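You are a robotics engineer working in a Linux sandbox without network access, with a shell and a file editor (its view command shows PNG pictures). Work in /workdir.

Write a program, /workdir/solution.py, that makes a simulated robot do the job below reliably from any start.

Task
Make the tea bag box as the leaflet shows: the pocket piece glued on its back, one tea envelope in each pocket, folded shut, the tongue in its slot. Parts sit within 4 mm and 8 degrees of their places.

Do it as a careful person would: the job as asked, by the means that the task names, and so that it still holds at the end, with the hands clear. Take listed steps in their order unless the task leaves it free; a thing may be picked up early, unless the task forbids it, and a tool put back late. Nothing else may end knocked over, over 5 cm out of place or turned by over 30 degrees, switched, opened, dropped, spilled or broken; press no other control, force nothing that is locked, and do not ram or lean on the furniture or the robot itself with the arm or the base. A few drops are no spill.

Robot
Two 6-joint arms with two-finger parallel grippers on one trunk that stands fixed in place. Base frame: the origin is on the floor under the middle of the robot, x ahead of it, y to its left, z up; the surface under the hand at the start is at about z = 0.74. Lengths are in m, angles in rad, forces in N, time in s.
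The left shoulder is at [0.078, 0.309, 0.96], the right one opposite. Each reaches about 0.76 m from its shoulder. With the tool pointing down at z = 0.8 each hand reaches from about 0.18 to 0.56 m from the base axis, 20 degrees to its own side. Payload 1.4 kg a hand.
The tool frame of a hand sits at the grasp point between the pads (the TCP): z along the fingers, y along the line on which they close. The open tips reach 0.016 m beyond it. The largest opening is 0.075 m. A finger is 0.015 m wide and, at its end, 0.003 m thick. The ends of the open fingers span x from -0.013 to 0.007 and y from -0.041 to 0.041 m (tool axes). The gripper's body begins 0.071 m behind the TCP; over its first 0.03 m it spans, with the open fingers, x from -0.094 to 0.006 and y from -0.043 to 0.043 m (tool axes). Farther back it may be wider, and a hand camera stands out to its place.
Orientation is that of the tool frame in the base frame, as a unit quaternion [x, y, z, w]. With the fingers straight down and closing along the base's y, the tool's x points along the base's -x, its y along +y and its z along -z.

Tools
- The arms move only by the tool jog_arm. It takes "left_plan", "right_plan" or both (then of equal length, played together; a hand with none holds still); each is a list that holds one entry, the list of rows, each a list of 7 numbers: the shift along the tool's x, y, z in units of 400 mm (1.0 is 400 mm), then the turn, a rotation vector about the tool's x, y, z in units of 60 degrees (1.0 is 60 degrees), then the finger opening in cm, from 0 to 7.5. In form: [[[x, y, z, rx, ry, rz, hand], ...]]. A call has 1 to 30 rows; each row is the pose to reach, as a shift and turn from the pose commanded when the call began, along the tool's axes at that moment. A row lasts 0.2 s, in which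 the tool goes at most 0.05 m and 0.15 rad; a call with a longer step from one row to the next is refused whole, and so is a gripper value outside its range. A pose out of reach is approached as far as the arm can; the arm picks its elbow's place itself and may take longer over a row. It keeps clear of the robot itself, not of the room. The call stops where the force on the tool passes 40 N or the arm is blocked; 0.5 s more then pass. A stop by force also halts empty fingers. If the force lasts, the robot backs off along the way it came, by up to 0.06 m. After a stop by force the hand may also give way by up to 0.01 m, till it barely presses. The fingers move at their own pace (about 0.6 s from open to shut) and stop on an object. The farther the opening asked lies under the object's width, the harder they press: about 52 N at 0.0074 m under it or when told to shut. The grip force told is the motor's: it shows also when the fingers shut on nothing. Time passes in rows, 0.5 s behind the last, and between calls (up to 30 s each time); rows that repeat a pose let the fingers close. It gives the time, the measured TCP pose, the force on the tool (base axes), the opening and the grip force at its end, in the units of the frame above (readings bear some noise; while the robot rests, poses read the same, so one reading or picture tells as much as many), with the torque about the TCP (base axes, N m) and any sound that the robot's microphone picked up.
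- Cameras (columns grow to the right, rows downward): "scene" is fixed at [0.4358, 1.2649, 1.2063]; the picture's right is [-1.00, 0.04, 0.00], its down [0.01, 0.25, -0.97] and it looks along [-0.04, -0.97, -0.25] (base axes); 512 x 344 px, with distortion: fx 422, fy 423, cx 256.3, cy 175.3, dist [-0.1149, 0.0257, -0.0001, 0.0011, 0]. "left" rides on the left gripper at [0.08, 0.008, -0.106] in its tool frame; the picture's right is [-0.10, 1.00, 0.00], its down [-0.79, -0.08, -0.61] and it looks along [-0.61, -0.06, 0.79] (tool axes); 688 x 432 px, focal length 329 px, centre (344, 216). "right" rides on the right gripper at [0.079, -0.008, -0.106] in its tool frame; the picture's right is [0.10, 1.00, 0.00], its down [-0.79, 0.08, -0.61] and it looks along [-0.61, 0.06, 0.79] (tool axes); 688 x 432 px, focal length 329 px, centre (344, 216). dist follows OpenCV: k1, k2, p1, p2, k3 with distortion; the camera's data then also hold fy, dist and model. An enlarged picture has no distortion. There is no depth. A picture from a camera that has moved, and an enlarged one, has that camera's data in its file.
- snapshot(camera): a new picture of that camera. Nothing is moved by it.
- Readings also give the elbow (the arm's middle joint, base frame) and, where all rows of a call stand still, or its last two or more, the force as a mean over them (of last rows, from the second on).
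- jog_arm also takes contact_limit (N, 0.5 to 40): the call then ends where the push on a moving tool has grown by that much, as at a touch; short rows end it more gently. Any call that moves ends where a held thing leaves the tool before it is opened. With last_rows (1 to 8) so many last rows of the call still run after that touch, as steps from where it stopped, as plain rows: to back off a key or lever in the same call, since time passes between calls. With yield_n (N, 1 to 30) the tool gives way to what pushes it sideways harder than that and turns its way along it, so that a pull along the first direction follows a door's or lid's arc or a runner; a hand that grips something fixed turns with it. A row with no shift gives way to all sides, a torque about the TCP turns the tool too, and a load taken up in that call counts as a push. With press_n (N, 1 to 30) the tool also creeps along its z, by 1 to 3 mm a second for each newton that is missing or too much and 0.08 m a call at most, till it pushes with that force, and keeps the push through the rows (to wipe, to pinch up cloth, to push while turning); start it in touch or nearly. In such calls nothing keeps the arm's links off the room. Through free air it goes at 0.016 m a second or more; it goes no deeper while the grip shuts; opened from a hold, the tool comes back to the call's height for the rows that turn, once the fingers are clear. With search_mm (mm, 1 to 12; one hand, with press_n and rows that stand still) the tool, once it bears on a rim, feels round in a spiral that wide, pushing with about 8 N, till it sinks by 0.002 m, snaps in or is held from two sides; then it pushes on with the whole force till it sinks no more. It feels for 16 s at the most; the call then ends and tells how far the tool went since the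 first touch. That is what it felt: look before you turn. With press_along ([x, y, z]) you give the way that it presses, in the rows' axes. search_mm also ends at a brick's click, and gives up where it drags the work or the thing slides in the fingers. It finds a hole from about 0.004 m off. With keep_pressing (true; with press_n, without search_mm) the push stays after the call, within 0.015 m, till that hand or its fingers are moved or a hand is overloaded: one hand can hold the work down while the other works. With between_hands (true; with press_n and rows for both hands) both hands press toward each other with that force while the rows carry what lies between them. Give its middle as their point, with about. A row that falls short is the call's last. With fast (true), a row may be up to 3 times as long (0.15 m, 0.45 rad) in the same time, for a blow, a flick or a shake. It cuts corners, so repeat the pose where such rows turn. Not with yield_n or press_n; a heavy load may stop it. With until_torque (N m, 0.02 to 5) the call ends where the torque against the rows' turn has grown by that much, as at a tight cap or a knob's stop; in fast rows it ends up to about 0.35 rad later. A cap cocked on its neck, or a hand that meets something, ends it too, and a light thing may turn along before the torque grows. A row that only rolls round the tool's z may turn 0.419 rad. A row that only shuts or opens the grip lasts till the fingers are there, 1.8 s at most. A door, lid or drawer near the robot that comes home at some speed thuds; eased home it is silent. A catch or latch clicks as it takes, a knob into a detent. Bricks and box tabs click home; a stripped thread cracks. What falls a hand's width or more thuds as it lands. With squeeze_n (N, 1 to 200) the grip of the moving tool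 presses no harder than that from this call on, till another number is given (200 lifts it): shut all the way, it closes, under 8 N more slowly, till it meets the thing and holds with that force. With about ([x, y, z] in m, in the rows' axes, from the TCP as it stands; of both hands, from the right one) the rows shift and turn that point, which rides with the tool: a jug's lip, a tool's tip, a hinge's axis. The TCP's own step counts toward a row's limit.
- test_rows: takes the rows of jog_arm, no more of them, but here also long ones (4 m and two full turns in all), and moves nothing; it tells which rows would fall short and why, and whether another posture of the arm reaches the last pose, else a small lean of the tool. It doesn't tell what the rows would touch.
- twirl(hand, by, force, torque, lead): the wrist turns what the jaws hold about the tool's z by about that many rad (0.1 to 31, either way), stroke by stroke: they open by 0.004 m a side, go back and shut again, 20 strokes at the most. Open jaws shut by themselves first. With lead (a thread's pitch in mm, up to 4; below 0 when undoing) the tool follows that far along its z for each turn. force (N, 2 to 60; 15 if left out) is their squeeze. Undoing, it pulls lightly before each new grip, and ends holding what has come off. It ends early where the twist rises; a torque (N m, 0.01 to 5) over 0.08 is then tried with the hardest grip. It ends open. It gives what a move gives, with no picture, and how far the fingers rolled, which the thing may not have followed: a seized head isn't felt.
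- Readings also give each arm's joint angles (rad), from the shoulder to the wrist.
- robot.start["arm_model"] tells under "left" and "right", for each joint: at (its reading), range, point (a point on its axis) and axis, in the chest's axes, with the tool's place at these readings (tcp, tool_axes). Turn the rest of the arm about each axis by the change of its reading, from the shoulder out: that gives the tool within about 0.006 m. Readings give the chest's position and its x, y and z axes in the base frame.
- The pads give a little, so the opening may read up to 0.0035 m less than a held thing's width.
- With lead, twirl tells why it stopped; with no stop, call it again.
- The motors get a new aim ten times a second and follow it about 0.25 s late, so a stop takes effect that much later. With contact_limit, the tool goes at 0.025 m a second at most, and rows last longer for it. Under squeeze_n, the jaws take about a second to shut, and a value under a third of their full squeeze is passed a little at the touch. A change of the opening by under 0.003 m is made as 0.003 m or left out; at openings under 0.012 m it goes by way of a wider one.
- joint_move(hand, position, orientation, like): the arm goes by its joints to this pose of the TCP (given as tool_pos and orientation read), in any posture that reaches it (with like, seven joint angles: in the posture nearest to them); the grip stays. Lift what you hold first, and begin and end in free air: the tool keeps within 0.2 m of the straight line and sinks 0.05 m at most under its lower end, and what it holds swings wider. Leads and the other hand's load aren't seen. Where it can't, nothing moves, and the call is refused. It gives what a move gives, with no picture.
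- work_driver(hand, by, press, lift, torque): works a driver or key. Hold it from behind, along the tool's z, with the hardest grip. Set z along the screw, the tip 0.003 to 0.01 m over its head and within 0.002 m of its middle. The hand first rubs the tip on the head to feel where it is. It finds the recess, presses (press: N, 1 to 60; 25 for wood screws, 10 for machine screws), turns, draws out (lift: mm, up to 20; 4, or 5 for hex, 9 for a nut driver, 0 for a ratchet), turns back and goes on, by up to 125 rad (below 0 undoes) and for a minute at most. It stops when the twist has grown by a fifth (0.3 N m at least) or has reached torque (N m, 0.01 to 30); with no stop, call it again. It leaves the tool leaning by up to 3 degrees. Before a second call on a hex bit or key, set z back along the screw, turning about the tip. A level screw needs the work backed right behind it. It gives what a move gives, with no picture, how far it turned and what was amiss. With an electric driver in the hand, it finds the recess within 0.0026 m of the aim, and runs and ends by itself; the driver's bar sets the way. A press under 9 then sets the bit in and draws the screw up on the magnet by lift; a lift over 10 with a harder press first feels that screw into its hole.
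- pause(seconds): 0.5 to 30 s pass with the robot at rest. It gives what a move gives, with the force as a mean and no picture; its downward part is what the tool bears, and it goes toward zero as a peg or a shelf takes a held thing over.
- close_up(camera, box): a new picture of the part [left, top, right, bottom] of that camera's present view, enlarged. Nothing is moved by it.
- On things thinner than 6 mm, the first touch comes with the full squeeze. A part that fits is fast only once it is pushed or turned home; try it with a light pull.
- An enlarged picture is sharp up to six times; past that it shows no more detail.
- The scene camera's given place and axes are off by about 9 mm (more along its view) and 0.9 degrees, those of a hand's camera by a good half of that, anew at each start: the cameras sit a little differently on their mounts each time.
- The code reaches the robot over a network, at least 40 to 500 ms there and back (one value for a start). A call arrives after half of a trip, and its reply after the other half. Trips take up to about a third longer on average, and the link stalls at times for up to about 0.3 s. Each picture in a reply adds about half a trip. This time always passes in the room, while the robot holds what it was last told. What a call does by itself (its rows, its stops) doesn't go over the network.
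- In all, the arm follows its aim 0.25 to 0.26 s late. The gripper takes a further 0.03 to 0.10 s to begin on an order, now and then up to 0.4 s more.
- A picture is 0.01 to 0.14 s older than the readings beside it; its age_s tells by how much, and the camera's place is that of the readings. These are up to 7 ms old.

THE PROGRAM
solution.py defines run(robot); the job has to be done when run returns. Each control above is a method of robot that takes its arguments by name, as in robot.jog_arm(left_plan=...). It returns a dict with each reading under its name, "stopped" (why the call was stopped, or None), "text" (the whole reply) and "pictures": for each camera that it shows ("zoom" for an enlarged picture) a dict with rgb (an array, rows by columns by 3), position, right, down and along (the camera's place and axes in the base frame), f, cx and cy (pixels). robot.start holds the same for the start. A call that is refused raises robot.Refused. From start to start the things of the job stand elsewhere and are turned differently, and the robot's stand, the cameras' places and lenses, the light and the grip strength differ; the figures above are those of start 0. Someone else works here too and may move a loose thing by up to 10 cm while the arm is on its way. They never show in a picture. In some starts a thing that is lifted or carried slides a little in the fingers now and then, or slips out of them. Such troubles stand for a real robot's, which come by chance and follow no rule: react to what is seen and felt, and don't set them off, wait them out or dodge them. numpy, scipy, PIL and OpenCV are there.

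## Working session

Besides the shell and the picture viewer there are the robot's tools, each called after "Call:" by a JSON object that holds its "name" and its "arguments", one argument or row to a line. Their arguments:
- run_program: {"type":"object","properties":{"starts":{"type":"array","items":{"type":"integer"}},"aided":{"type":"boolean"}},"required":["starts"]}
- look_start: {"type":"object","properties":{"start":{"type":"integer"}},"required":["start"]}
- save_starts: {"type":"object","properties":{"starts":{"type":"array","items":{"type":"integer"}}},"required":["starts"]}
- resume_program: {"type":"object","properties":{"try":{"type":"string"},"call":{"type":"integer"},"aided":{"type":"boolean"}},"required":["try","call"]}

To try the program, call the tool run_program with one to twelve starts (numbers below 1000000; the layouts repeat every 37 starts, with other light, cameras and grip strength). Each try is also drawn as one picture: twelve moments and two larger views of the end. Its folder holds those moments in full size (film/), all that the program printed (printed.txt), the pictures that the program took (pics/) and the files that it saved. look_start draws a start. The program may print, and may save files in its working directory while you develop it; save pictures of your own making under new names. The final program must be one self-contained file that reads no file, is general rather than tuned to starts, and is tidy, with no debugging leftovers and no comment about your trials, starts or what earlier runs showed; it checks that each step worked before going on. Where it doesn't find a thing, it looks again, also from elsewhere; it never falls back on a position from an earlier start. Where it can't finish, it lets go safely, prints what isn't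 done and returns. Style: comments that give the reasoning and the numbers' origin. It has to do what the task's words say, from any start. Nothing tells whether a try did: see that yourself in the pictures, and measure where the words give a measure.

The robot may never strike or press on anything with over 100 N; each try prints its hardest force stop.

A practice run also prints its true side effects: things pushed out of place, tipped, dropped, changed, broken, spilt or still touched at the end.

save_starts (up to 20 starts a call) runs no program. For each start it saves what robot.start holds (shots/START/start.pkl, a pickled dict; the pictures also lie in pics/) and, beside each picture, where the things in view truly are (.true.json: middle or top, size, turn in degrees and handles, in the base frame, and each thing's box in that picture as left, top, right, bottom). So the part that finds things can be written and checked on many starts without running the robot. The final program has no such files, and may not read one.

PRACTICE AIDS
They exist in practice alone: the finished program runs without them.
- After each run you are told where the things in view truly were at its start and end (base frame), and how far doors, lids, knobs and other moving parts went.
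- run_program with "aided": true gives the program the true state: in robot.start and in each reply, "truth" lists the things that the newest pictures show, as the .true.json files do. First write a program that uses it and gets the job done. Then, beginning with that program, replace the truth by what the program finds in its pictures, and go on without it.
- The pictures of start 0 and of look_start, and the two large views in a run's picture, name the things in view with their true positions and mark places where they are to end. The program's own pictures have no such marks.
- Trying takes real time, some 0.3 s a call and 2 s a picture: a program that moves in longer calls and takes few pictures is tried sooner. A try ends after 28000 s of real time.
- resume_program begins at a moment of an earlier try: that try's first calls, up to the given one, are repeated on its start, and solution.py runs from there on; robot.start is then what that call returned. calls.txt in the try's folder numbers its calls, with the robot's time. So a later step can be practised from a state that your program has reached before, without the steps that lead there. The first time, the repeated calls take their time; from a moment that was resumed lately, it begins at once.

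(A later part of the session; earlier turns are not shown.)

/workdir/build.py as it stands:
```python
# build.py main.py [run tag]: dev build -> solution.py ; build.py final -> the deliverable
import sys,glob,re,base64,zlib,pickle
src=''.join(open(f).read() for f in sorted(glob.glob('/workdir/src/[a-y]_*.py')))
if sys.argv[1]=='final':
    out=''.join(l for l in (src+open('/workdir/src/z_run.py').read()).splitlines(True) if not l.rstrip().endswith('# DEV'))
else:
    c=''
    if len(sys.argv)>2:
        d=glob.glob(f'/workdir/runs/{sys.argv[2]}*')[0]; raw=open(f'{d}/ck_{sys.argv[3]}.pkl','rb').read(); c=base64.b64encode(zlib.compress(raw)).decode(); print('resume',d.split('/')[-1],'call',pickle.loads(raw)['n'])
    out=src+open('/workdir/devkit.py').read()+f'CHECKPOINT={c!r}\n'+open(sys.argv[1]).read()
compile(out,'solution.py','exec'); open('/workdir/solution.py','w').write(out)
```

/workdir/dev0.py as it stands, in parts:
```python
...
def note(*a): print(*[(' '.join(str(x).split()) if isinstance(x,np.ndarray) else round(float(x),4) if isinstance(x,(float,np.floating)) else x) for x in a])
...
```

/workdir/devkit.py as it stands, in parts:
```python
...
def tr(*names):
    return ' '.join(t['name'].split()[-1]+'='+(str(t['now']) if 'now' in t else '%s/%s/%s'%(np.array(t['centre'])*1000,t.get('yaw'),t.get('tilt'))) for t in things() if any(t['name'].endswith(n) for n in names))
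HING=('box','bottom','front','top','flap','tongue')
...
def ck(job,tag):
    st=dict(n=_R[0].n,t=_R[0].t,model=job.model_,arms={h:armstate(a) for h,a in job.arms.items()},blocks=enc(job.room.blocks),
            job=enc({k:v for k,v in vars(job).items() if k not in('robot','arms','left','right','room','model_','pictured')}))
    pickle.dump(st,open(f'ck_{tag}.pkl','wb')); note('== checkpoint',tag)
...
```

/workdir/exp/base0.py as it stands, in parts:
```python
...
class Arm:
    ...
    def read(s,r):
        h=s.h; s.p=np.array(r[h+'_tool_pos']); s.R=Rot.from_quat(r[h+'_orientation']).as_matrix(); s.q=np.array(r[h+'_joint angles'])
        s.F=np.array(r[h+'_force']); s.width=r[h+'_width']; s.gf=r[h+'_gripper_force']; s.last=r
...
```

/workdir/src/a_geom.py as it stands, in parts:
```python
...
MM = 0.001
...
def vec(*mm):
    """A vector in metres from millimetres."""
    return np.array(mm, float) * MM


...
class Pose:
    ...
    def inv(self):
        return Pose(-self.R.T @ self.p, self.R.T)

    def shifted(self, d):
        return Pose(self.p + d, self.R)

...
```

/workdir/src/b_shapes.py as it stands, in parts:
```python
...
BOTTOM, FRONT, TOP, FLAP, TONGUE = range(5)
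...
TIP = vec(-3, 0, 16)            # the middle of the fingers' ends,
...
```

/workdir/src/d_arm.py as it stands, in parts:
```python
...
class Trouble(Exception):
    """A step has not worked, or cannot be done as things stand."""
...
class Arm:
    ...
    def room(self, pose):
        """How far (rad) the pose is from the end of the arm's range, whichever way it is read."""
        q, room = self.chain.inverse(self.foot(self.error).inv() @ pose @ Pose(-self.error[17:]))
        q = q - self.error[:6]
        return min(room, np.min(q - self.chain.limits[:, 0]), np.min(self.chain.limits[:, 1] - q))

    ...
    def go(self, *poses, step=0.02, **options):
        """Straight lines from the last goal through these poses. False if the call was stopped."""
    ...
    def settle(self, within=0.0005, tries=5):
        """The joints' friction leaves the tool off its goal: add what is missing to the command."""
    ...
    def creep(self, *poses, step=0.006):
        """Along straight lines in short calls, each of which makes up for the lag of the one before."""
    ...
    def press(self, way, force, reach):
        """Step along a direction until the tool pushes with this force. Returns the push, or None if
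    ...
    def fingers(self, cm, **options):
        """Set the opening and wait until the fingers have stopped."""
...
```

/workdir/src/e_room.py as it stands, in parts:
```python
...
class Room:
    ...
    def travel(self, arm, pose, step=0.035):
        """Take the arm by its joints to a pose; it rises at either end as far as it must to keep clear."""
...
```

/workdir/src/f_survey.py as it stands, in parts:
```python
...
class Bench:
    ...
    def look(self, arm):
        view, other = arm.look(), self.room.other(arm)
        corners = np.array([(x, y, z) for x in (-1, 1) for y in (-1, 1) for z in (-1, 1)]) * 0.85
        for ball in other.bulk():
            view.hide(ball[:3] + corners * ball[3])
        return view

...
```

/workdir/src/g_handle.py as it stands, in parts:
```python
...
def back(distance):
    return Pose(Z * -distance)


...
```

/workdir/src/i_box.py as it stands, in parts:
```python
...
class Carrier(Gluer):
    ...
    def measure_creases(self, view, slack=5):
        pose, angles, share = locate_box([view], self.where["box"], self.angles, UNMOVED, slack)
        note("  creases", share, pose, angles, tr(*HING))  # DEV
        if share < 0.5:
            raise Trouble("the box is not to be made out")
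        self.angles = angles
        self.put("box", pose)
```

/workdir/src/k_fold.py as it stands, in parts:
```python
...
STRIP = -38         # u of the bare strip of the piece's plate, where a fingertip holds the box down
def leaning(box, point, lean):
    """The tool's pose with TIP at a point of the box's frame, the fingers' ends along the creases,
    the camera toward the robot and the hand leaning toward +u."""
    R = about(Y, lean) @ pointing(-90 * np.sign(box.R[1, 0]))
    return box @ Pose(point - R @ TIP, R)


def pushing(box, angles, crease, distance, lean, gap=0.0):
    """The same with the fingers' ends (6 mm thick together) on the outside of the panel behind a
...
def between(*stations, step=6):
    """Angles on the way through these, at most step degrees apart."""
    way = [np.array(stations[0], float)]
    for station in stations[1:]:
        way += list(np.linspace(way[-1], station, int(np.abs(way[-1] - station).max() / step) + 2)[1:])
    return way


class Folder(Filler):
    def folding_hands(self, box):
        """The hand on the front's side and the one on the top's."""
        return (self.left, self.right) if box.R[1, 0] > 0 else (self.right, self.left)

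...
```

```bash
cd /workdir && cat src/g_handle.py src/h_glue.py
```

```text
# ------------------------------------------------------------------------------------------------
# Taking, carrying and laying down. A grip is the tool's pose in the thing's frame.
# ------------------------------------------------------------------------------------------------
# For each thing: its parts with their colours, the squeeze (N; light, since card buckles) and the opening that it gives.
HANDLING = {"piece": ([(PIECE, "card")], 8, 0.068), "box": ([(BOX, "card")], 8, 0.068),
            "bottle": ([(BOTTLE, "pale"), (NOZZLE, "green"), (BAND, "green")], 15, 0.029),
            **{colour: ([(ENVELOPE, colour)], 5, 0.055) for colour in ORDER}}


def grip_at(part, point, yaw, pitch):
    """The pose with these angles at which a part of the tool (TOE, say) is at a point."""
    R = pointing(yaw, pitch)
    return Pose(point - R @ part, R)


def back(distance):
    return Pose(Z * -distance)


def hinged(point, degrees):
    """A turn about the y axis through a point; positive takes what lies beyond it in +x down."""
    R = about(Y, degrees)
    return Pose(point - R @ point, R)


def dotted(points):
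    """Points all over the block round a thing, for telling whether it is clear of other things."""
    low, high = points.min(0), points.max(0)
    axes = [np.linspace(a, b, int((b - a) / 0.03) + 2) for a, b in zip(low, high)]
    return np.stack(np.meshgrid(*axes), -1).reshape(-1, 3)


class Hands(Bench):
    def __init__(self, robot):
        super().__init__(robot)
        self.held = {}      # the name of each thing in a hand: (the hand, its pose in the tool's frame)
        self.pictured = {}  # and the picture in which that was measured

    def clear_of(self, points, without):
        return self.room.gap(np.c_[points, np.zeros(len(points))], ("table", *without))

    def grip_ease(self, arm, name, pose, grip, near=()):
        tool = pose @ grip
        return self.room.ease(arm, [tool, tool @ back(0.06), tool.shifted(Z * 0.04)], (name, "table", *near), 0.075)

    def approach(self, arm, name, choose, gap):
        """Bring the open hand up to a thing, looking on the way, since it may have been moved.
        choose() gives the grip; the hand stops short of it by gap. Returns the grip."""
        arm.opening = 7.5
        for _ in range(4):
            grip = choose()
            self.room.travel(arm, self.where[name] @ grip @ back(0.06))
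            if self.sight(self.look(arm), name) < 0.01:
                break
        else:
            raise Trouble(f"the {name} does not keep its place")
        for _ in range(4):
            arm.creep(self.where[name] @ grip @ back(gap), step=0.02)
            arm.settle()
            self.sight(self.look(arm), name)
            miss = arm.pose.inv() @ self.where[name] @ grip @ back(gap)
            if abs(miss.p[1]) < 0.001 and np.linalg.norm(miss.p) < 0.003:
                break
        return grip

    def close_on(self, arm, name):
        _, squeeze, width = HANDLING[name]
        arm.fingers(0, squeeze_n=squeeze)
        note("  shut on", name, arm.width, arm.squeeze, arm.force)  # DEV
        if abs(arm.width - width) > 0.004:
            raise Trouble(f"the fingers have missed the {name}")
        held = arm.pose.inv() @ self.where[name]
        self.held[name] = (arm.hand, held.shifted(-Y * held.p[1]))      # the fingers have centred it
        self.put(name, None)
        self.pictured.pop(name, None)
        arm.load = held @ dotted(self.whole(name))

    def marks(self, name):
        return [(shape, BOX.folded(self.angles) if shape is BOX else shape.points, colour) for shape, colour in HANDLING[name][0]]

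    def whole(self, name):
        return np.concatenate([points for _, points, _ in self.marks(name)])

    def has_slid(self, name, view):
        """Whether a held thing sits otherwise than when it was last measured."""
        hand, held = self.held[name]
        arm, (shape, points, _) = self.arms[hand], self.marks(name)[0]
        if arm.width < HANDLING[name][2] - 0.006:
            raise Trouble(f"the {name} has slipped out")
        return name not in self.pictured or not unmoved(self.pictured[name], view, view.silhouette(shape, held @ points, arm.mount()))

    def check_held(self, name, view=None):
        """Measure how a thing sits in the fingers now. Returns how far it has slid."""
        hand, before = self.held[name]
        arm, points = self.arms[hand], self.whole(name)
        view = view or self.look(arm)
        if not self.has_slid(name, view):
            return 0.0
        held, share = locate_held(view, self.marks(name), before)
        note("  held", name, share, held, held.minus(before)[:3] / MM, np.degrees(held.minus(before)[3:]))  # DEV
        if share < 0.4:
            raise Trouble(f"the {name} is not to be made out in the hand")
        self.held[name], self.pictured[name], arm.load = (hand, held), view, held @ dotted(points)
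        return np.linalg.norm(held @ points - before @ points, axis=1).max()

    def look_past(self, name, other):
        """One picture for both a held thing and what it is brought to. Returns how far either was off."""
        arm = self.arms[self.held[name][0]]
        view = self.look(arm)
        slid = self.check_held(name, view)
        view = copy.copy(view)
        view.hidden = view.hidden.copy()
        for _, points, _ in self.marks(name):
            view.hide(self.held[name][1] @ points, arm.mount(), 3)
        return max(slid, self.sight(view, other))

    def tool_for(self, name, pose):
        """The tool's pose that puts the held thing at a pose."""
        return pose @ self.held[name][1].inv()

    def let_go(self, name, pose, rise=0.06):
        """Open, note the thing at this pose and draw the hand back along its fingers."""
        arm = self.arms[self.held.pop(name)[0]]
        arm.fingers(7.5)
        arm.load = np.zeros((0, 3))
        self.put(name, pose)
        for away in (arm.goal @ back(rise), arm.goal.shifted(Z * rise), arm.goal @ back(rise / 2)):
            if arm.room(away) > 0:
                arm.go(away, step=0.012)
                break

    def lay_down(self, name, aim, next_grips):
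        """Lay a thing that was taken upright on its back, on a free spot near aim where it can be
        taken again by one of next_grips. The wrist can seldom turn the whole right angle, so the
        thing is set aslant on its lower edge and pressed flat, turning between the pads."""
        hand, held = self.held[name]
        arm, points = self.arms[hand], self.whole(name)
        edge, footprint = np.array([points[:, 0].max(), 0, points[:, 2].min()]), dotted(points)
        pads = TIP - Z * 0.009

        def way(flat, tilt):
            """The tool keeps its angle while the pads go down in an arc; they stop above the table."""
            start = self.tool_for(name, flat @ hinged(edge, tilt))
            arc = [start.shifted(self.tool_for(name, flat @ hinged(edge, t)) @ pads - start @ pads)
                   for t in np.linspace(tilt, 0, 4)]
            return [p.shifted(Z * max(0, TABLE + 0.002 - (p @ np.array([TOE, HEEL]))[:, 2].min())) for p in arc]

        def ease(option):
            flat, tilt = option
            poses = way(flat, tilt)
            least = self.room.ease(arm, [poses[-1], poses[0], poses[0].shifted(Z * 0.03), poses[-1] @ back(0.05)], ("table",), 0.075)
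            return least if least < 0.15 else min(least, max(self.grip_ease(arm, name, flat, grip) for grip in next_grips))

        spots = [Pose((x, y, TABLE - edge[2]), about(Z, yaw)) for x, y, yaw in
                 np.random.default_rng(0).uniform((0.24, aim[1] - 0.3, -180), (0.5, aim[1] + 0.3, 180), (2500, 3))]
        spots = [p for p in spots if self.clear_of(p @ footprint, ()) > 0.012]
        options = sorted(((p, tilt) for p in spots for tilt in (10, 25, 40, 50)),
                         key=lambda o: np.linalg.norm(o[0].p[:2] - aim) + 0.003 * o[1])
        load, arm.load = arm.load, np.zeros((0, 3))
        try:
            flat, tilt = first_good(options, ease, f"lay the {name} down")
        finally:
            arm.load = load
        note("  lay", flat, tilt)  # DEV
        self.room.travel(arm, way(flat, tilt)[0].shifted(Z * 0.03))
        self.check_held(name)
        arm.go(*way(flat, tilt), step=0.006)
        self.let_go(name, flat)
        self.sight(self.look(arm), name)


# ------------------------------------------------------------------------------------------------
# Steps 1 and 2 of the leaflet: the pocket piece is glued on the back panel.
# ------------------------------------------------------------------------------------------------
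# Across the pleats from above, with the camera at either end.
TOP_GRIPS = [Pose(vec(12, 0, 22), pointing(yaw, pitch)) for pitch in (0, 15, -15, 28) for yaw in (0, 180)]
BEADS = (-18, 18)       # v of the two beads of glue; they run from u = -25 to 25, well inside the piece's plate


def upright_grip(pitch):
    """Across the standing piece's pleats. Its plate is wider than the open hand, so the fingers'
    slanting edge (47 degrees off their line) has to pass it, by 6 mm."""
    u = 0.7 * pitch - 29.5
    return grip_at(HEEL, vec(u, 0, max(11, 6 + (u + 44.5) * np.tan(np.radians(47 - pitch)))), 180, pitch - 90)


class Gluer(Hands):
    def lay_piece(self):
        """The piece stands on its end: lay it on its back, so that it can be taken from above."""
        arm, near = self.left, ("glue board",)
        grips = [upright_grip(pitch) for pitch in (45, 40, 35, 30, 25, 20)]
        grip = self.approach(arm, "piece", lambda: first_good(
            grips, lambda g: self.grip_ease(arm, "piece", self.where["piece"], g, near), "take the piece"), 0.034)
        arm.creep(self.where["piece"] @ grip, step=0.01)
        self.close_on(arm, "piece")
        arm.go(arm.goal.shifted(Z * 0.04), step=0.01)
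        self.lay_down("piece", (0.32, 0.2), self.placing_grips())

    def placing_grips(self):
        """The grips with which the left hand can set the piece on the blank where that lies."""
        grips = [g for g in TOP_GRIPS if self.grip_ease(self.left, "box", self.where["box"], g) > 0.7]
        if not grips:
            raise Trouble("the blank is out of the left hand's reach")
        return grips

    def take_bottle(self):
        arm = self.left

        def choose():
            bottle = self.where["bottle"]
            ahead = heading(bottle.p - arm.chain.base) - bottle.yaw
            grips = [Pose(vec(0, 0, 82), pointing(ahead + yaw, pitch)) for yaw in (0, -20, 20, -40) for pitch in (30, 38, 22, 45)]
            return first_good(grips, lambda g: self.grip_ease(arm, "bottle", bottle, g, ("holder",)), "take the bottle")

        grip = self.approach(arm, "bottle", choose, 0.04)
        arm.creep(self.where["bottle"] @ grip, step=0.015)
        arm.settle(0.001)
        # The bottle is round: its frame is turned so that -x faces the camera.
        self.where["bottle"] = Pose(self.where["bottle"].p, about(Z, heading(arm.pose.R[:, 1]) - 90))
        self.put("hole", self.where["bottle"])
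        self.close_on(arm, "bottle")
        arm.creep(arm.goal.shifted(Z * 0.05), step=0.012)
        self.look_past("bottle", "hole")

    def glue_dots(self, view):
        """For each of the two beads, the share of its line that shows white."""
        lines = np.array([[(u, v, 1) for u in range(-22, 23, 2)] for v in BEADS]) * MM
        white = cv2.dilate(view.mask("white"), np.ones((5, 5), np.uint8))
        return [sample(white, view.pixels(self.where["box"] @ line), 0).mean() for line in lines]

    def glue(self):
        """The glue flows where the nozzle is within 4 mm of the card, so the card is felt for first."""
        arm, lift = self.left, 0.0

        def nozzle(u, v, w):
            return self.tool_for("bottle", Pose(self.where["box"] @ vec(u, v, w) + Z * lift, about(Z, ahead)))

        ahead = heading(self.where["box"].p - arm.chain.base)
        for v in BEADS:
            self.room.travel(arm, nozzle(-25, v, 40))
            while self.look_past("bottle", "box") > 0.01:
                self.room.travel(arm, nozzle(-25, v, 40))
            arm.creep(nozzle(-25, v, 6), step=0.015)
            if arm.press(-Z, 2.5, 0.015) is None:
                raise Trouble("the nozzle has not met the card")
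            lift += (arm.pose.p - nozzle(-25, v, -0.4).p)[2]
            note("  lift", lift / MM)  # DEV
            arm.creep(nozzle(-25, v, 3), step=0.003)
            arm.creep(nozzle(25, v, 2.5), step=0.008)
            arm.go(nozzle(25, v, 15))

    def return_bottle(self):
        """The cap has 1.3 mm of play in the hole; where it bears on the rim, places round about are tried."""
        arm = self.left
        ahead = heading(self.where["hole"].p - arm.chain.base)

        def over(offset):
            return self.tool_for("bottle", Pose(self.where["hole"].p + offset, about(Z, ahead)))

        for _ in range(5):
            self.room.travel(arm, over(Z * 0.045))
            arm.settle()
            if self.look_past("bottle", "hole") < 0.002:
                break
        for offset in [np.zeros(3)] + [about(Z, a) @ vec(r, 0, 0) for r in (2, 4) for a in range(0, 360, 45)]:
            arm.creep(over(offset + Z * 0.012), step=0.008)
            arm.settle()
            arm.press(-Z, 3, 0.02)
            note("  home", offset / MM, (arm.pose.p - over(0).p) / MM, arm.force)  # DEV
            if (arm.pose.p - over(0).p)[2] < 0.004:
                break
        else:
            raise Trouble("the bottle does not go into its holder")
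        home = self.where["hole"]
        self.put("hole", None)
        self.let_go("bottle", home)
        self.sight(self.look(arm), "bottle")

    def hover(self, name, other, place, heights):
        """Bring a held thing down over its place, place(), by these heights, with a picture at each."""
        arm = self.arms[self.held[name][0]]
        self.room.travel(arm, self.tool_for(name, place().shifted(Z * heights[0])))
        for height in heights:
            for _ in range(4):
                arm.creep(self.tool_for(name, place().shifted(Z * height)), step=0.015)
                arm.settle(0.0005 + height / 30)
                if self.look_past(name, other) < 0.001 + height / 4:
                    break
            else:
                raise Trouble(f"the {name} cannot be brought to its place")

    def place_piece(self):
        arm = self.left
        view = self.close_look(arm, "box")
        self.sight(view, "box")
        note("  dots", self.glue_dots(view))  # DEV
        usable = self.placing_grips()
        grip = self.approach(arm, "piece", lambda: first_good(
            usable, lambda g: self.grip_ease(arm, "piece", self.where["piece"], g), "take the piece"), 0.04)
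        arm.creep(self.where["piece"] @ grip, step=0.01)
        self.close_on(arm, "piece")
        arm.go(arm.goal.shifted(Z * 0.025), step=0.01)
        self.check_held("piece")
        self.hover("piece", "box", lambda: self.where["box"], (0.025, 0.008))
        arm.creep(self.tool_for("piece", self.where["box"].shifted(Z * 0.006)))
        arm.settle(0.0003)
        note(tr("piece", "box"))  # DEV
        if arm.press(-Z, 5, 0.015) is None:
            raise Trouble("the piece has not met the blank")
        self.robot.pause(seconds=20)
        self.let_go("piece", None)
        self.glued = True
        self.put("box", self.where["box"])
        self.sight(self.look(arm), "box")
```

```bash
cd /workdir && cat src/i_box.py src/j_fill.py src/k_fold.py m1.py
```

```text
# ------------------------------------------------------------------------------------------------
# Carrying the box by its pocket piece. No finger gets under a wing that lies flat, so each wing is
# first raised a little by tipping the box over that wing's crease. A crease keeps about 0.55 of
# what it is bent beyond 10 degrees.
# ------------------------------------------------------------------------------------------------
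def tipped(pose, crease, degrees):
    """The box tipped over one of the back panel's two creases, which stays 1 mm over the table."""
    u, way = CREASES[crease]
    return pose.shifted(Z * 0.001) @ hinged(vec(u, 0, -CARD), way * degrees)


class Carrier(Gluer):
    def free_places(self, count=1500):
        """Poses in which the box lies clear of everything else."""
        middle = (self.room.blocks["glue board"][0].p[1] + self.room.blocks["rack"][0].p[1]) / 2
        footprint = dotted(BOX.folded(self.angles))
        poses = [Pose((x, middle + y, TABLE + CARD * MM), about(Z, yaw)) for x, y, yaw in
                 np.random.default_rng(1).uniform((0.24, -0.14, -180), (0.5, 0.14, 180), (count, 3))]
        return [p for p in poses if self.clear_of(p @ footprint, ("box",)) > 0.015]

    def holds(self, poses, among=None):
        """The pairs (hand, number of the grip) with which the box can be held in all of these poses."""
        among = among or [(hand, k) for hand in self.arms for k in range(len(TOP_GRIPS))]
        return [(hand, k) for hand, k in among
                if self.room.ease(self.arms[hand], [p @ TOP_GRIPS[k] for p in poses[1:]], ("box", "table"), 0.075) > 0.7
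                and self.grip_ease(self.arms[hand], "box", poses[0], TOP_GRIPS[k]) > 0.8]

    def take_box_to(self, ways):
        """Take the box and stand it at the first pose of the first of these ways (lists of poses)
        that a hand can follow; if need be, it is put down and taken anew. Returns that way."""
        now = self.holds([self.where["box"]])
        if not now:
            raise Trouble("the box is out of reach")
        way, holds = next(((w, h) for w in ways for h in [self.holds(w, now)] if h), (None, None))
        if way is None:
            later = list({hold for w in ways[:40] for hold in self.holds(w)})
            self.set_down(self.take_box_to([[p] for p in self.free_places(400) if later and self.holds([p], later)])[0])
            return self.take_box_to(ways)
        arm, grip = self.arms[holds[0][0]], TOP_GRIPS[holds[0][1]]
        note("  box", holds, way[0])  # DEV
        self.park(self.room.other(arm))
        self.approach(arm, "box", lambda: grip, 0.04)
        arm.creep(self.where["box"] @ grip, step=0.01)
        self.close_on(arm, "box")
        arm.go(arm.goal.shifted(Z * 0.02), step=0.01)
        self.carry_box(way[0])
        return way

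    def carry_box(self, pose):
        arm = self.arms[self.held["box"][0]]
        self.room.travel(arm, self.tool_for("box", pose.shifted(Z * 0.02)), step=0.02)
        self.check_held("box")
        arm.creep(self.tool_for("box", pose.shifted(Z * 0.001)), step=0.01)

    def set_down(self, pose):
        arm = self.arms[self.held["box"][0]]
        self.let_go("box", pose)
        self.sight(self.look(arm), "box")

    def tip_box(self, pose, crease, degrees):
        arm = self.arms[self.held["box"][0]]
        path = [self.tool_for("box", tipped(pose, crease, a)) for a in np.linspace(0, degrees, 9)]
        arm.go(*path, step=0.008)
        note("  tipped", tr(*HING, "envelope"), arm.force)  # DEV
        self.robot.pause(seconds=2)
        arm.go(*path[::-1], step=0.008)
        self.angles[crease] = max(self.angles[crease], 0.55 * (degrees - 10))
        self.pictured.pop("box", None)

    def measure_creases(self, view, slack=5):
        pose, angles, share = locate_box([view], self.where["box"], self.angles, UNMOVED, slack)
        note("  creases", share, pose, angles, tr(*HING))  # DEV
        if share < 0.5:
            raise Trouble("the box is not to be made out")
        self.angles = angles
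        self.put("box", pose)


# ------------------------------------------------------------------------------------------------
# Steps 3 to 5: an envelope goes into each pocket.
# ------------------------------------------------------------------------------------------------
# In the rack an envelope is taken by its side edges from the label's side. Held so, the fingers would
# reach under it, so it is laid down and taken again at its tail, by the fingers' lowest corner.
RACK_GRIPS = [grip_at(vec(-3, 0, 9), vec(-22, 0, 0), 180, pitch - 90) for pitch in (40, 35, 30, 25, 18, 10)]
TAIL_GRIP = grip_at(TOE, vec(-30, 0, -2.2), 0, 36)


def entering(pocket, u, lift, dip):
    """An envelope's pose in the box's frame: the lower edge of its nose at u, lift (mm) over the
    pocket's floor, and its nose down by dip degrees."""
    R = about(Y, dip)
    return Pose(vec(u, 0, LEDGES[pocket][1] + lift) - R @ vec(34, 0, -2.5), R)


def way_in(pocket):
    """Down onto the ledge before the pocket's mouth and along the floor, until the fingers are 2 mm
    from the side walls."""
    mouth = MOUTHS[pocket]
    return [entering(pocket, mouth - 5, 7, 9), entering(pocket, mouth - 2, 1, 9),
            entering(pocket, mouth + 6, 0.8, 7), entering(pocket, (9, 10.5, 13)[pocket], 0.8, 5)]


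class Filler(Carrier):
    def raise_top(self):
        """Raise the top wing by about 12 degrees and leave the box with its mouths toward the right hand."""
        def ease(pose):
            return self.room.ease(self.right, [pose @ way_in(k)[i] @ TAIL_GRIP for k in (0, 2) for i in (0, -1)], ("box", "table"), 0.075)

        aim = np.array([0.34, (self.room.blocks["glue board"][0].p[1] + self.room.blocks["rack"][0].p[1]) / 2])
        places = sorted((p for p in self.free_places() if 0 < p.yaw < 110 and ease(p) > 1),
                        key=lambda p: np.linalg.norm(p.p[:2] - aim) + abs(p.yaw - 70) / 600)
        pose = self.take_box_to([[p, tipped(p, TOP, 32)] for p in places])[0]
        arm = self.arms[self.held["box"][0]]
        self.tip_box(pose, TOP, 32)
        self.set_down(pose)
        self.measure_creases(self.close_look(arm, "box"))

    def lay_envelope(self, name):
        arm, near = self.right, ("rack", "bars -90", "bars 0", "bars 90")
        grip = self.approach(arm, name, lambda: first_good(
            RACK_GRIPS, lambda g: self.grip_ease(arm, name, self.where[name], g, near), f"take the {name} envelope"), 0.035)
        arm.creep(self.where[name] @ grip, step=0.012)
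        self.close_on(arm, name)
        arm.go(arm.goal.shifted(Z * 0.03), step=0.008)
        note(tr("envelope"))  # DEV
        self.lay_down(name, (self.where["box"] @ vec(-60, -110, 0))[:2], [TAIL_GRIP])

    def take_by_tail(self, name):
        """The envelope is only 5 mm thick, so the open fingers feel for the table on either side of it."""
        arm = self.right
        self.approach(arm, name, lambda: TAIL_GRIP, 0.02)
        arm.creep((self.where[name] @ TAIL_GRIP).shifted(Z * 0.004), step=0.008)
        arm.settle()
        if arm.press(-Z, 2.5, 0.012) is None:
            raise Trouble("the fingers have not met the table")
        note("  table at", (arm.pose @ TOE)[2] / MM, arm.force)  # DEV
        arm.go(arm.goal.shifted(Z * 0.001))
        self.close_on(arm, name)
        arm.go(arm.goal.shifted(Z * 0.025), step=0.008)
        self.check_held(name)

    def insert(self, name):
        arm, way = self.right, way_in(ORDER.index(name))
        self.hover(name, "box", lambda: self.where["box"] @ way[0], (0.02, 0.0))
        note(tr("envelope", "box"))  # DEV
        for pose in way:
            arm.creep(self.tool_for(name, self.where["box"] @ pose), step=0.003)
        self.let_go(name, None)
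        self.look(arm)  # DEV
        note(tr("envelope", "box"))  # DEV


# ------------------------------------------------------------------------------------------------
# Steps 6 to 9: folding. The box lies across the robot, and each hand works on the wing on its own
# side with the tips of its shut fingers, leaning outward so that the two hands keep apart.
# ------------------------------------------------------------------------------------------------
STRIP = -38         # u of the bare strip of the piece's plate, where a fingertip holds the box down


def leaning(box, point, lean):
    """The tool's pose with TIP at a point of the box's frame, the fingers' ends along the creases,
    the camera toward the robot and the hand leaning toward +u."""
    R = about(Y, lean) @ pointing(-90 * np.sign(box.R[1, 0]))
    return box @ Pose(point - R @ TIP, R)


def pushing(box, angles, crease, distance, lean, gap=0.0):
    """The same with the fingers' ends (6 mm thick together) on the outside of the panel behind a
    crease, at a distance from the crease."""
    u, way = CREASES[crease]
    frame = panel_frames(angles)[crease + 1]
    out = -frame.R[:, 2]
    return leaning(box, frame @ vec(u + way * distance, 0, -CARD) + out * (gap + 3 * abs(out @ about(Y, lean)[:, 0])) * MM, lean)


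def between(*stations, step=6):
    """Angles on the way through these, at most step degrees apart."""
    way = [np.array(stations[0], float)]
    for station in stations[1:]:
        way += list(np.linspace(way[-1], station, int(np.abs(way[-1] - station).max() / step) + 2)[1:])
    return way


class Folder(Filler):
    def folding_hands(self, box):
        """The hand on the front's side and the one on the top's."""
        return (self.left, self.right) if box.R[1, 0] > 0 else (self.right, self.left)

    def fold_ease(self, box):
        front, top = self.folding_hands(box)
        poses = {front: [leaning(box, vec(u, 0, w), 45) for u, w in ((150, 25), (100, 95), (20, 105), (-10, 60), (15, 38))],
                 top: [leaning(box, vec(u, 0, w), lean) for u, w, lean in
                       ((-135, 25, -50), (-116, 8, 35), (-110, 3, -45), (STRIP, 0, -35), (-50, 80, -45), (-20, 40, -30))]}
        return min(self.room.ease(arm, poses[arm], ("box", "table"), 0.0) for arm in poses)

    def seat_envelopes(self):
        """Tipped steeply over its bottom crease, the box lets the envelopes slide home."""
        places = [p for p in self.free_places() if abs(p.R[1, 0]) > 0.7]
        places = sorted(places, key=lambda p: np.linalg.norm(p.minus(self.where["box"]) * (1, 1, 1, 0, 0, 0.1)))
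        places = [p for p in places if self.fold_ease(p) > 0.8]
        note("  fold places", len(places))  # DEV
        pose = self.take_box_to([[p, tipped(p, BOTTOM, 30), tipped(p, BOTTOM, 57)] for p in places])[0]
        arm = self.arms[self.held["box"][0]]
        self.tip_box(pose, BOTTOM, 57)
        self.set_down(pose)

    def bend_tongue(self):
        """The tongue is taken between the fingertips and turned over about its crease."""
        box = self.where["box"]
        arm = self.folding_hands(box)[1]
        self.park(self.room.other(arm))

        def fork(lean, gap, w=None):
            crease = panel_frames(self.angles)[FLAP + 1] @ vec(CREASES[TONGUE][0], 0, -CARD / 2)
            return leaning(self.where["box"], crease * (1, 1, 1 if w is None else 0) + vec(0, 0, w or 0), lean) @ back(gap * MM)

        arm.opening = 1.6
        self.room.travel(arm, fork(-50, 40))
        self.measure_creases(self.look(arm))
        arm.creep(fork(-50, 14), step=0.015)
        arm.settle()
        self.measure_creases(self.look(arm), 2)
        arm.creep(fork(-50, 1.5), step=0.005)
        arm.fingers(0.3, squeeze_n=200)
        note("  forked", arm.width, arm.force); self.look(arm); note(tr(*HING))  # DEV
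        for lean in (-30, -10, 10, 25, 35):
            arm.creep(fork(lean, 1.5), step=0.02)
            self.look(arm); note(lean, tr(*HING), arm.force)  # DEV
        arm.creep(fork(0, 1.5), step=0.02)
        arm.fingers(1.6)
        arm.go(fork(0, 40), step=0.008)
        self.look(arm); note(tr(*HING))  # DEV


Job = Folder  # DEV
def main(job):
    job.survey(); note(tr('box','piece','glue','envelope')); ck(job,'cal')
    job.park(job.right)
    job.lay_piece(); note(tr('piece')); ck(job,'laid')
    job.take_bottle(); note(tr('glue')); job.glue(); job.return_bottle(); note(tr('glue')); ck(job,'glue')
    job.place_piece(); note(tr('piece','box')); ck(job,'piece')
```

View /tmp/m.png

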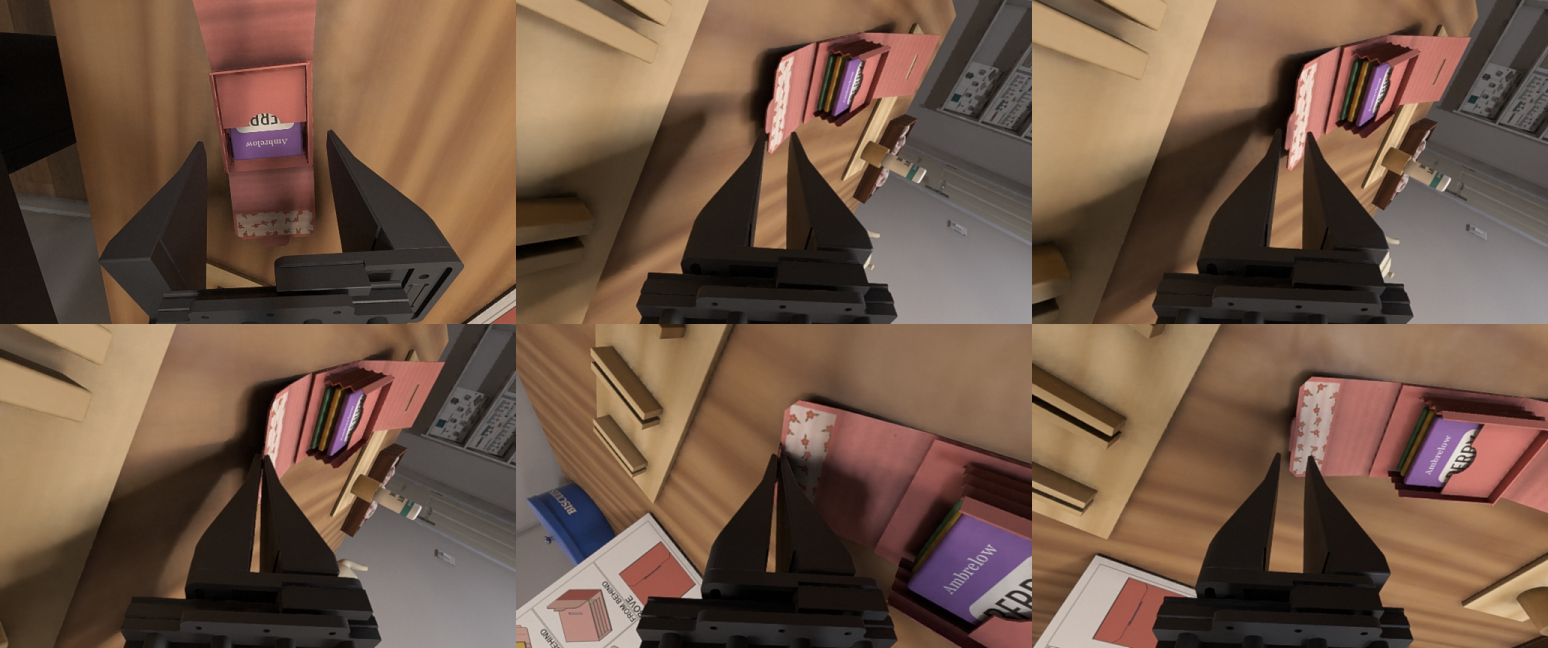

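```bash
cd /workdir && ./o 030 220; ls runs; ls runs/030*
```

```text
/workdir/runs/030_start0
#685 t874   fold places 6
#685 t874   box [('left', 5)] ([347.1  53.6 741.5] mm, [  0.    0.  102.4] deg)
#690 t885   sight box 0.9745 ([344.2  76.  742.1] mm, [-0.7 -0.4 75.7] deg) [0.32 1.86 0.64]
#697 t892   sight box 0.9871 ([344.4  76.5 742.5] mm, [-0.8 -0.1 75.8] deg) [0.11 0.51 0.42]
#703 t900   shut on box 0.0673 10.2 [-0.2 -0.4 1.3]
#707 t904   held box 0.936 ([-19.9   0.   20.9] mm, [178.1   0.2  22.2] deg) [-1.69 0. 2.49] [-0.41 0.81 0.23]
#710 t910   tipped box=[343.  72. 779.]/-168.0/56 envelope=[341.  82. 774.]/-168.0/57 envelope=[338.  89. 779.]/-168.0/57 envelope=[337.  96. 784.]/-168.0/57 bottom=56.3 top=12.6 front=1.0 flap=1.3 [0.1 0.9 2.9]
#717 t923   sight box 0.9774 ([347.2  53.8 742.8] mm, [ -0.5  -0.4 102.3] deg) [0.15 0.19 1.33]
#717 t923 box=[349.  49. 741.]/-167.0/0 envelope=[347.  59. 746.]/-167.0/1 envelope=[345.  58. 755.]/-167.0/1 envelope=[346.  59. 764.]/-167.0/1 bottom=26.3 top=12.4 flap=1.2 front=0.8 tongue=1.1
#717 t923 == checkpoint seat
#722 t932   creases 0.9136 ([349.9  52.9 741.5] mm, [ -0.4  -0.2 102.6] deg) [25.49 2.15 10.29 2.89 -1.34] box=[349.  49. 741.]/-167.0/0 tongue=1.1 flap=1.2 top=12.4 bottom=26.3 front=0.8
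#727 t936   creases 0.8966 ([350.   53.8 741.2] mm, [ -0.6  -0.3 102.6] deg) [25.53 2.78 9.69 4.02 -0.96] box=[349.  49. 741.]/-167.0/0 tongue=1.1 flap=1.2 top=12.4 bottom=26.3 front=0.8
#731 t941   forked 0.0022 [-1.2 -0.3 1.8]
#733 t943 box=[348.  50. 741.]/-167.0/0 tongue=18.7 flap=3.0 top=12.5 bottom=26.0 front=0.7
#737 t946 -30 box=[347.  51. 741.]/-167.0/0 tongue=40.2 flap=3.0 top=11.7 bottom=26.0 front=0.7 [-0.5 -0.3 -0.5]
#741 t950 -10 box=[349.  49. 741.]/-167.0/0 tongue=59.3 flap=3.0 top=12.9 bottom=26.0 front=0.7 [-2.1 -0.8 0.2]
#746 t955 10 box=[349.  50. 741.]/-167.0/0 tongue=81.3 flap=3.0 top=11.1 bottom=26.0 front=0.7 [-0.9 -1.5 0.8]
#751 t960 25 box=[350.  49. 741.]/-168.0/0 tongue=96.4 flap=3.6 top=10.1 bottom=26.0 front=0.7 [-0.5 -2.9 0.6]
#755 t964 35 box=[350.  49. 741.]/-168.0/0 tongue=104.6 flap=4.8 top=8.6 bottom=26.0 front=0.7 [1.4 0.7 0.6]
#763 t973 box=[349.  50. 741.]/-168.0/0 tongue=59.9 flap=1.0 top=10.4 bottom=26.0 front=0.7
#763 t973 == checkpoint bent
#763 t973 end cpu 3.2022
002_start0
003_start0
004_start0
005_start0
007_start0
008_start0
009_start0
010_start0
011_start0
012_start0
013_start0
014_start0
015_start0
016_start0
017_start0
018_start0
019_start0
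019_start9
020_start0
020_start9
021_start0
021_start9
022_start0
022_start9
023_start0
023_start3
023_start9
024_start0
025_start0
026_start0
027_start0
027_start9
028_start9
029_start0
030_start0
calls.txt
ck_bent.pkl
ck_seat.pkl
film
film.png
log.pkl
out.txt
pics
printed.txt
solution.py
```

```bash
cd /workdir
python3 - <<'E'
s=open('src/k_fold.py').read()
s=s.replace('''

Job = Folder  # DEV''','''
    def hold_down(self, arm, u, w, lean, force):
        """Set the shut fingertips on a level part of the box and press."""
        pose = leaning(self.where["box"], vec(u, 0, w + 3 * abs(np.sin(np.radians(lean)))), lean)
        arm.creep(pose.shifted(Z * 0.004), step=0.012)
        arm.settle()
        if arm.press(-Z, force, 0.012) is None:
            raise Trouble("the fingertips have not met the box")
        note("  holding", arm.hand, (self.where["box"].inv() @ arm.pose @ TIP) / MM, arm.force)  # DEV

    def sweep(self, arm, crease, distance, lean, *stations):
        """Push a wing through these angles of its two creases; the fingertips keep their place on it."""
        for pair in between(*stations):
            angles = self.angles.copy()
            angles[crease - 1:crease + 1] = pair
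            arm.creep(pushing(self.where["box"], angles, crease, distance, lean), step=0.012)
            if DEBUG: self.look(arm); note(pair, tr(*HING), arm.force)  # DEV

    def fold_front(self):
        box = self.where["box"]
        arm, holder = self.folding_hands(box)
        holder.fingers(0)
        holder.go(leaning(box, vec(STRIP, 0, 0), -35) @ back(0.06))
        self.measure_creases(self.look(holder), 2)
        self.hold_down(holder, STRIP, 0.8, -35, 5)
        box, (bottom, front) = self.where["box"], self.angles[:2]
        arm.opening = 0
        start = pushing(box, self.angles - 12 * np.eye(5)[BOTTOM], FRONT, 70, 45)
        self.room.travel(arm, start.shifted(box.R @ vec(50, 0, 10)))
        self.look(arm)  # DEV
        arm.creep(start, step=0.02)
        self.sweep(arm, FRONT, 70, 45, (bottom - 12, front), (bottom, front), (90, 35), (90, 86))
        self.look(arm); note(tr(*HING))  # DEV
        self.sweep(arm, FRONT, 70, 45, (90, 86), (70, 60), (38, 36))
        self.angles[:2] = 44, 42
        self.measure_creases(self.look(arm))

    def shut_front(self):
        box = self.where["box"]
        arm, (bottom, front) = self.folding_hands(box)[0], self.angles[:2]
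        arm.creep(pushing(box, self.angles, FRONT, 70, 45, 12), pushing(box, self.angles, FRONT, 30, 45, 12), step=0.02)
        self.sweep(arm, FRONT, 30, 45, (bottom, front), (90, 55), (91, 80))
        self.hold_down(arm, 15.5, 38, 45, 4)
        self.look(arm); note(tr(*HING))  # DEV


DEBUG = True  # DEV
Job = Folder  # DEV''')
s=s.replace('''def between(*stations, step=6):''','''def between(*stations, step=8):''')
open('src/k_fold.py','w').write(s)
E
cat > m2.py <<'E'
def main(job):
    job.angles[TONGUE]=60
    job.fold_front(); ck(job,'f1')
    job.shut_front(); ck(job,'f2')
E
python3 build.py m2.py 030 bent
```

```text
resume 030_start0 call 763
```

Call:
{"name": "resume_program", "arguments": {
  "try": "030_start0",
  "call": 763,
  "aided": true
}}

```text
start 0: the program ran to its end; ended at 1156 s after 195 calls; force stops 0; side effects: cozy front is still touched; cozy pockets is still touched; picture: runs/031_start0/film.png
truly, at the start (base frame, m): tea bag box middle [0.435, 0.03, 0.741], turned 63.0 degrees; pleated pocket piece middle [0.379, 0.334, 0.792], turned -93.0 degrees; tea envelope middle [0.486, -0.25, 0.782], turned -110.0 degrees; tea envelope middle [0.318, -0.187, 0.782], turned -110.0 degrees; tea envelope middle [0.402, -0.218, 0.782], turned -110.0 degrees; sachet board middle [0.402, -0.218, 0.753], turned -110.0 degrees; tea bag box bottom middle [0.493, 0.001, 0.741], turned to 0.0 degrees (shut 90.0, open 0.0); tea bag box top middle [0.376, 0.06, 0.741], turned to 0.0 degrees (shut 90.0, open 0.0); craft glue middle [0.521, 0.326, 0.814], turned -93.0 degrees; glue board middle [0.436, 0.331, 0.765], turned -93.0 degrees; tea bag box front middle [0.549, -0.028, 0.741], turned to 0.0 degrees (shut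 90.0, open 0.0); tea bag box flap middle [0.345, 0.075, 0.741], turned to 0.0 degrees (shut 90.0, open 0.0); tea bag box tongue middle [0.327, 0.084, 0.741], turned to 0.0 degrees (shut 90.0, open 0.0); tea towel middle [0.576, 0.567, 0.761], its own corners [[0.457, 0.638, 0.747], [0.457, 0.482, 0.759], [0.693, 0.496, 0.747], [0.693, 0.637, 0.747]], 32% lying open; linen tray middle [0.575, 0.565, 0.76], turned -90.0 degrees; leaflet middle [0.764, -0.067, 0.873], turned -110.0 degrees
truly, at the end (base frame, m): tea bag box middle [0.348, 0.056, 0.741], turned -168.0 degrees; pleated pocket piece middle [0.347, 0.057, 0.76], turned -168.0 degrees; tea envelope middle [0.346, 0.066, 0.746], turned -168.0 degrees; tea envelope middle [0.344, 0.065, 0.755], turned -168.0 degrees; tea envelope middle [0.345, 0.065, 0.764], turned -168.0 degrees; tea bag box top middle [0.362, -0.009, 0.744], turned to 10.4 degrees (shut 90.0, open 0.0); tea bag box front middle [0.347, 0.058, 0.779], turned to 90.4 degrees (shut 90.0, open 0.0); tea bag box bottom middle [0.338, 0.101, 0.76], turned to 88.8 degrees (shut 90.0, open 0.0); tea bag box flap middle [0.369, -0.042, 0.751], turned to 1.0 degrees (shut 90.0, open 0.0); tea bag box tongue middle [0.372, -0.058, 0.758], turned to 59.7 degrees (shut 90.0, open 0.0); sachet board middle [0.402, -0.218, 0.753], turned -110.0 degrees; glue board middle [0.412, 0.328, 0.765], turned -94.0 degrees; craft glue middle [0.496, 0.323, 0.814], turned -89.0 degrees; leaflet middle [0.764, -0.067, 0.873], turned -110.0 degrees
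truly, parts that move: tea bag box bottom turns from 90 (shut) to 0 (open) degrees: 0 at the start, 0 to 88.8 on the way, 88.8 at the end; tea bag box top turns from 90 (shut) to 0 (open) degrees: 0 at the start, 0 to 12.9 on the way, 10.4 at the end; tea bag box front turns from 90 (shut) to 0 (open) degrees: 0 at the start, 0 to 92.8 on the way, 90.4 at the end; tea bag box flap turns from 90 (shut) to 0 (open) degrees: 0 at the start, 0 to 4.8 on the way, 1 at the end; tea bag box tongue turns from 90 (shut) to 0 (open) degrees: 0 at the start, 0 to 104.6 on the way, 59.7 at the end
```

```bash
cd /workdir && ./o
```

```text
/workdir/runs/031_start0
#768 t979   creases 0.9538 ([350.4  53.8 741.7] mm, [ -0.4  -0.2 102. ] deg) [25.21 2.15 7.48 3.34 58.21] box=[349.  50. 741.]/-168.0/0 flap=1.0 tongue=59.9 top=10.4 bottom=26.0 front=0.7
#785 t996   holding right [-35.77 0.27 1.83] [-0.2 -3.4 8.5]
#796 t1007 [13.21 2.15] box=[349.  53. 741.]/-168.0/0 top=10.4 front=0.7 flap=1.0 tongue=59.7 bottom=26.0 [-1.4 0.3 0.7]
#799 t1010 [19.21 2.15] box=[348.  53. 741.]/-168.0/0 top=10.4 front=0.7 flap=1.0 tongue=59.7 bottom=28.4 [ 0.7 1. -1.4]
#802 t1012 [25.21 2.15] box=[348.  54. 741.]/-168.0/0 top=10.4 front=1.4 flap=1.0 tongue=59.7 bottom=32.9 [ 1.4 0.9 -1.4]
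#807 t1017 [32.41 5.8 ] box=[348.  54. 741.]/-168.0/0 top=10.4 front=3.0 flap=1.0 tongue=59.7 bottom=38.9 [0.5 1. 0.6]
#811 t1021 [39.61 9.45] box=[348.  54. 741.]/-168.0/0 top=10.4 front=4.7 flap=1.0 tongue=59.7 bottom=45.4 [ 0.3 0.3 -0.3]
#816 t1026 [46.81 13.1 ] box=[348.  54. 741.]/-168.0/0 top=10.4 front=5.9 flap=1.0 tongue=59.7 bottom=53.7 [ 1. 0.2 -1.6]
#820 t1030 [54. 16.75] box=[348.  54. 741.]/-168.0/0 top=10.4 front=6.8 flap=1.0 tongue=59.7 bottom=62.9 [ 0.8 0.3 -1.4]
#824 t1034 [61.2 20.4] box=[348.  55. 741.]/-168.0/0 top=10.4 front=6.7 flap=1.0 tongue=59.7 bottom=72.5 [ 0.7 0.5 -0.4]
#828 t1037 [68.4 24.05] box=[348.  55. 741.]/-168.0/0 top=10.4 front=6.6 flap=1.0 tongue=59.7 bottom=83.1 [-1. 0.4 1.1]
#833 t1042 [75.6 27.7] box=[348.  55. 741.]/-168.0/0 top=10.4 front=12.2 flap=1.0 tongue=59.7 bottom=88.6 [-0.7 0.7 0.5]
#837 t1046 [82.8 31.35] box=[348.  55. 741.]/-168.0/0 top=10.4 front=26.3 flap=1.0 tongue=59.7 bottom=88.8 [-0.8 1.1 0.2]
#841 t1050 [90. 35.] box=[348.  55. 741.]/-168.0/0 top=10.4 front=39.5 flap=1.0 tongue=59.7 bottom=88.8 [-1.4 1.1 0.3]
#844 t1052 [90. 42.29] box=[348.  55. 741.]/-168.0/0 top=10.4 front=46.4 flap=1.0 tongue=59.7 bottom=88.8 [-1.5 0.9 1.4]
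#847 t1055 [90. 49.57] box=[348.  55. 741.]/-168.0/0 top=10.4 front=54.2 flap=1.0 tongue=59.7 bottom=88.4 [-0.5 0.7 2. ]
#851 t1059 [90. 56.86] box=[348.  55. 741.]/-168.0/0 top=10.4 front=61.5 flap=1.0 tongue=59.7 bottom=88.3 [-1.1 0.8 1.1]
#854 t1061 [90. 64.14] box=[348.  55. 741.]/-168.0/0 top=10.4 front=68.4 flap=1.0 tongue=59.7 bottom=88.2 [ 0.7 -0.4 1.6]
#857 t1064 [90. 71.43] box=[348.  55. 741.]/-168.0/0 top=10.4 front=74.2 flap=1.0 tongue=59.7 bottom=88.2 [-1.8 1.4 0.8]
#860 t1066 [90. 78.71] box=[348.  55. 741.]/-168.0/0 top=10.4 front=81.1 flap=1.0 tongue=59.7 bottom=88.0 [-0.6 1.4 0.2]
#863 t1069 [90. 86.] box=[348.  55. 741.]/-168.0/0 top=10.4 front=87.7 flap=1.0 tongue=59.7 bottom=87.8 [-1. 1.4 0.9]
#865 t1070 box=[348.  55. 741.]/-168.0/0 top=10.4 front=87.7 flap=1.0 tongue=59.7 bottom=87.8
#868 t1073 [90. 86.] box=[348.  55. 741.]/-168.0/0 top=10.4 front=87.7 flap=1.0 tongue=59.7 bottom=87.8 [-1.2 0.4 1.3]
#872 t1077 [85. 79.5] box=[348.  55. 741.]/-168.0/0 top=10.4 front=82.2 flap=1.0 tongue=59.7 bottom=84.5 [ 1.3 -1.2 -1.1]
#877 t1082 [80. 73.] box=[348.  55. 741.]/-168.0/0 top=10.4 front=76.8 flap=1.0 tongue=59.7 bottom=78.6 [ 1.3 -0.1 -0.9]
#881 t1085 [75. 66.5] box=[348.  55. 741.]/-168.0/0 top=10.4 front=71.9 flap=1.0 tongue=59.7 bottom=73.5 [ 0.6 -1.2 -1.3]
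#885 t1089 [70. 60.] box=[348.  55. 741.]/-168.0/0 top=10.4 front=66.2 flap=1.0 tongue=59.7 bottom=68.6 [ 1.5 -1. -0.9]
#889 t1093 [63.6 55.2] box=[348.  55. 741.]/-168.0/0 top=10.4 front=61.5 flap=1.0 tongue=59.7 bottom=62.7 [ 1.4 -0.4 -0.6]
#893 t1096 [57.2 50.4] box=[348.  55. 741.]/-168.0/0 top=10.4 front=56.2 flap=1.0 tongue=59.7 bottom=57.1 [ 0. -0.6 0.2]
#897 t1100 [50.8 45.6] box=[348.  55. 741.]/-168.0/0 top=10.4 front=51.2 flap=1.0 tongue=59.7 bottom=51.1 [ 1.5 -0.6 -0.9]
#902 t1105 [44.4 40.8] box=[348.  56. 741.]/-168.0/0 top=10.4 front=50.8 flap=1.0 tongue=59.7 bottom=50.6 [ 1.2 -0.4 -0.7]
#906 t1109 [38. 36.] box=[348.  56. 741.]/-168.0/0 top=10.4 front=50.8 flap=1.0 tongue=59.7 bottom=50.6 [-0.6 -0.7 0.6]
#908 t1110   creases 0.9809 ([348.7  59.3 742.9] mm, [ -0.5  -0.4 102.5] deg) [48.32 52.54 6.92 6.09 58.08] box=[348.  56. 741.]/-168.0/0 top=10.4 front=50.8 flap=1.0 tongue=59.7 bottom=50.6
#908 t1110 == checkpoint f1
#916 t1119 [48.32 52.54] box=[348.  56. 741.]/-168.0/0 front=50.8 top=10.4 flap=1.0 bottom=50.6 tongue=59.7 [-1. -0.4 1.4]
#920 t1122 [55.26 52.95] box=[348.  56. 741.]/-168.0/0 front=50.8 top=10.4 flap=1.0 bottom=57.2 tongue=59.7 [-0.9 0.4 -0.6]
#923 t1125 [62.21 53.36] box=[348.  56. 741.]/-168.0/0 front=52.5 top=10.4 flap=1.0 bottom=62.5 tongue=59.7 [-0.5 0.2 0.3]
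#926 t1128 [69.16 53.77] box=[348.  56. 741.]/-168.0/0 front=55.3 top=10.4 flap=1.0 bottom=68.4 tongue=59.7 [-1.4 1. 0.2]
#929 t1130 [76.11 54.18] box=[348.  56. 741.]/-168.0/0 front=56.9 top=10.4 flap=1.0 bottom=73.4 tongue=59.7 [-1.3 1.8 0.7]
#932 t1133 [83.05 54.59] box=[348.  56. 741.]/-168.0/0 front=60.6 top=10.4 bottom=79.6 flap=1.0 tongue=59.7 [-1. 0.7 0.8]
#935 t1136 [90. 55.] box=[348.  56. 741.]/-168.0/0 front=61.9 top=10.4 bottom=84.7 flap=1.0 tongue=59.7 [-0.5 0.9 0.8]
#938 t1138 [90.25 61.25] box=[348.  56. 741.]/-168.0/0 front=67.5 top=10.4 bottom=85.2 flap=1.0 tongue=59.7 [-0.3 0.8 0.4]
#941 t1140 [90.5 67.5] box=[348.  56. 741.]/-168.0/0 front=73.7 top=10.4 bottom=84.7 flap=1.0 tongue=59.7 [-0.3 0.7 0.6]
#945 t1144 [90.75 73.75] box=[348.  56. 741.]/-168.0/0 top=10.4 front=78.8 bottom=85.0 flap=1.0 tongue=59.7 [-0.3 0.7 1.4]
#949 t1148 [91. 80.] box=[348.  56. 741.]/-168.0/0 top=10.4 front=82.7 bottom=86.1 flap=1.0 tongue=59.7 [0.1 0.7 0.4]
#956 t1154   holding left [13.27 0.51 38.18] [-1. 2.1 5.4]
#958 t1156 box=[348.  56. 741.]/-168.0/0 top=10.4 front=90.4 bottom=88.8 flap=1.0 tongue=59.7
#958 t1156 == checkpoint f2
#958 t1156 end cpu 3.2845
```

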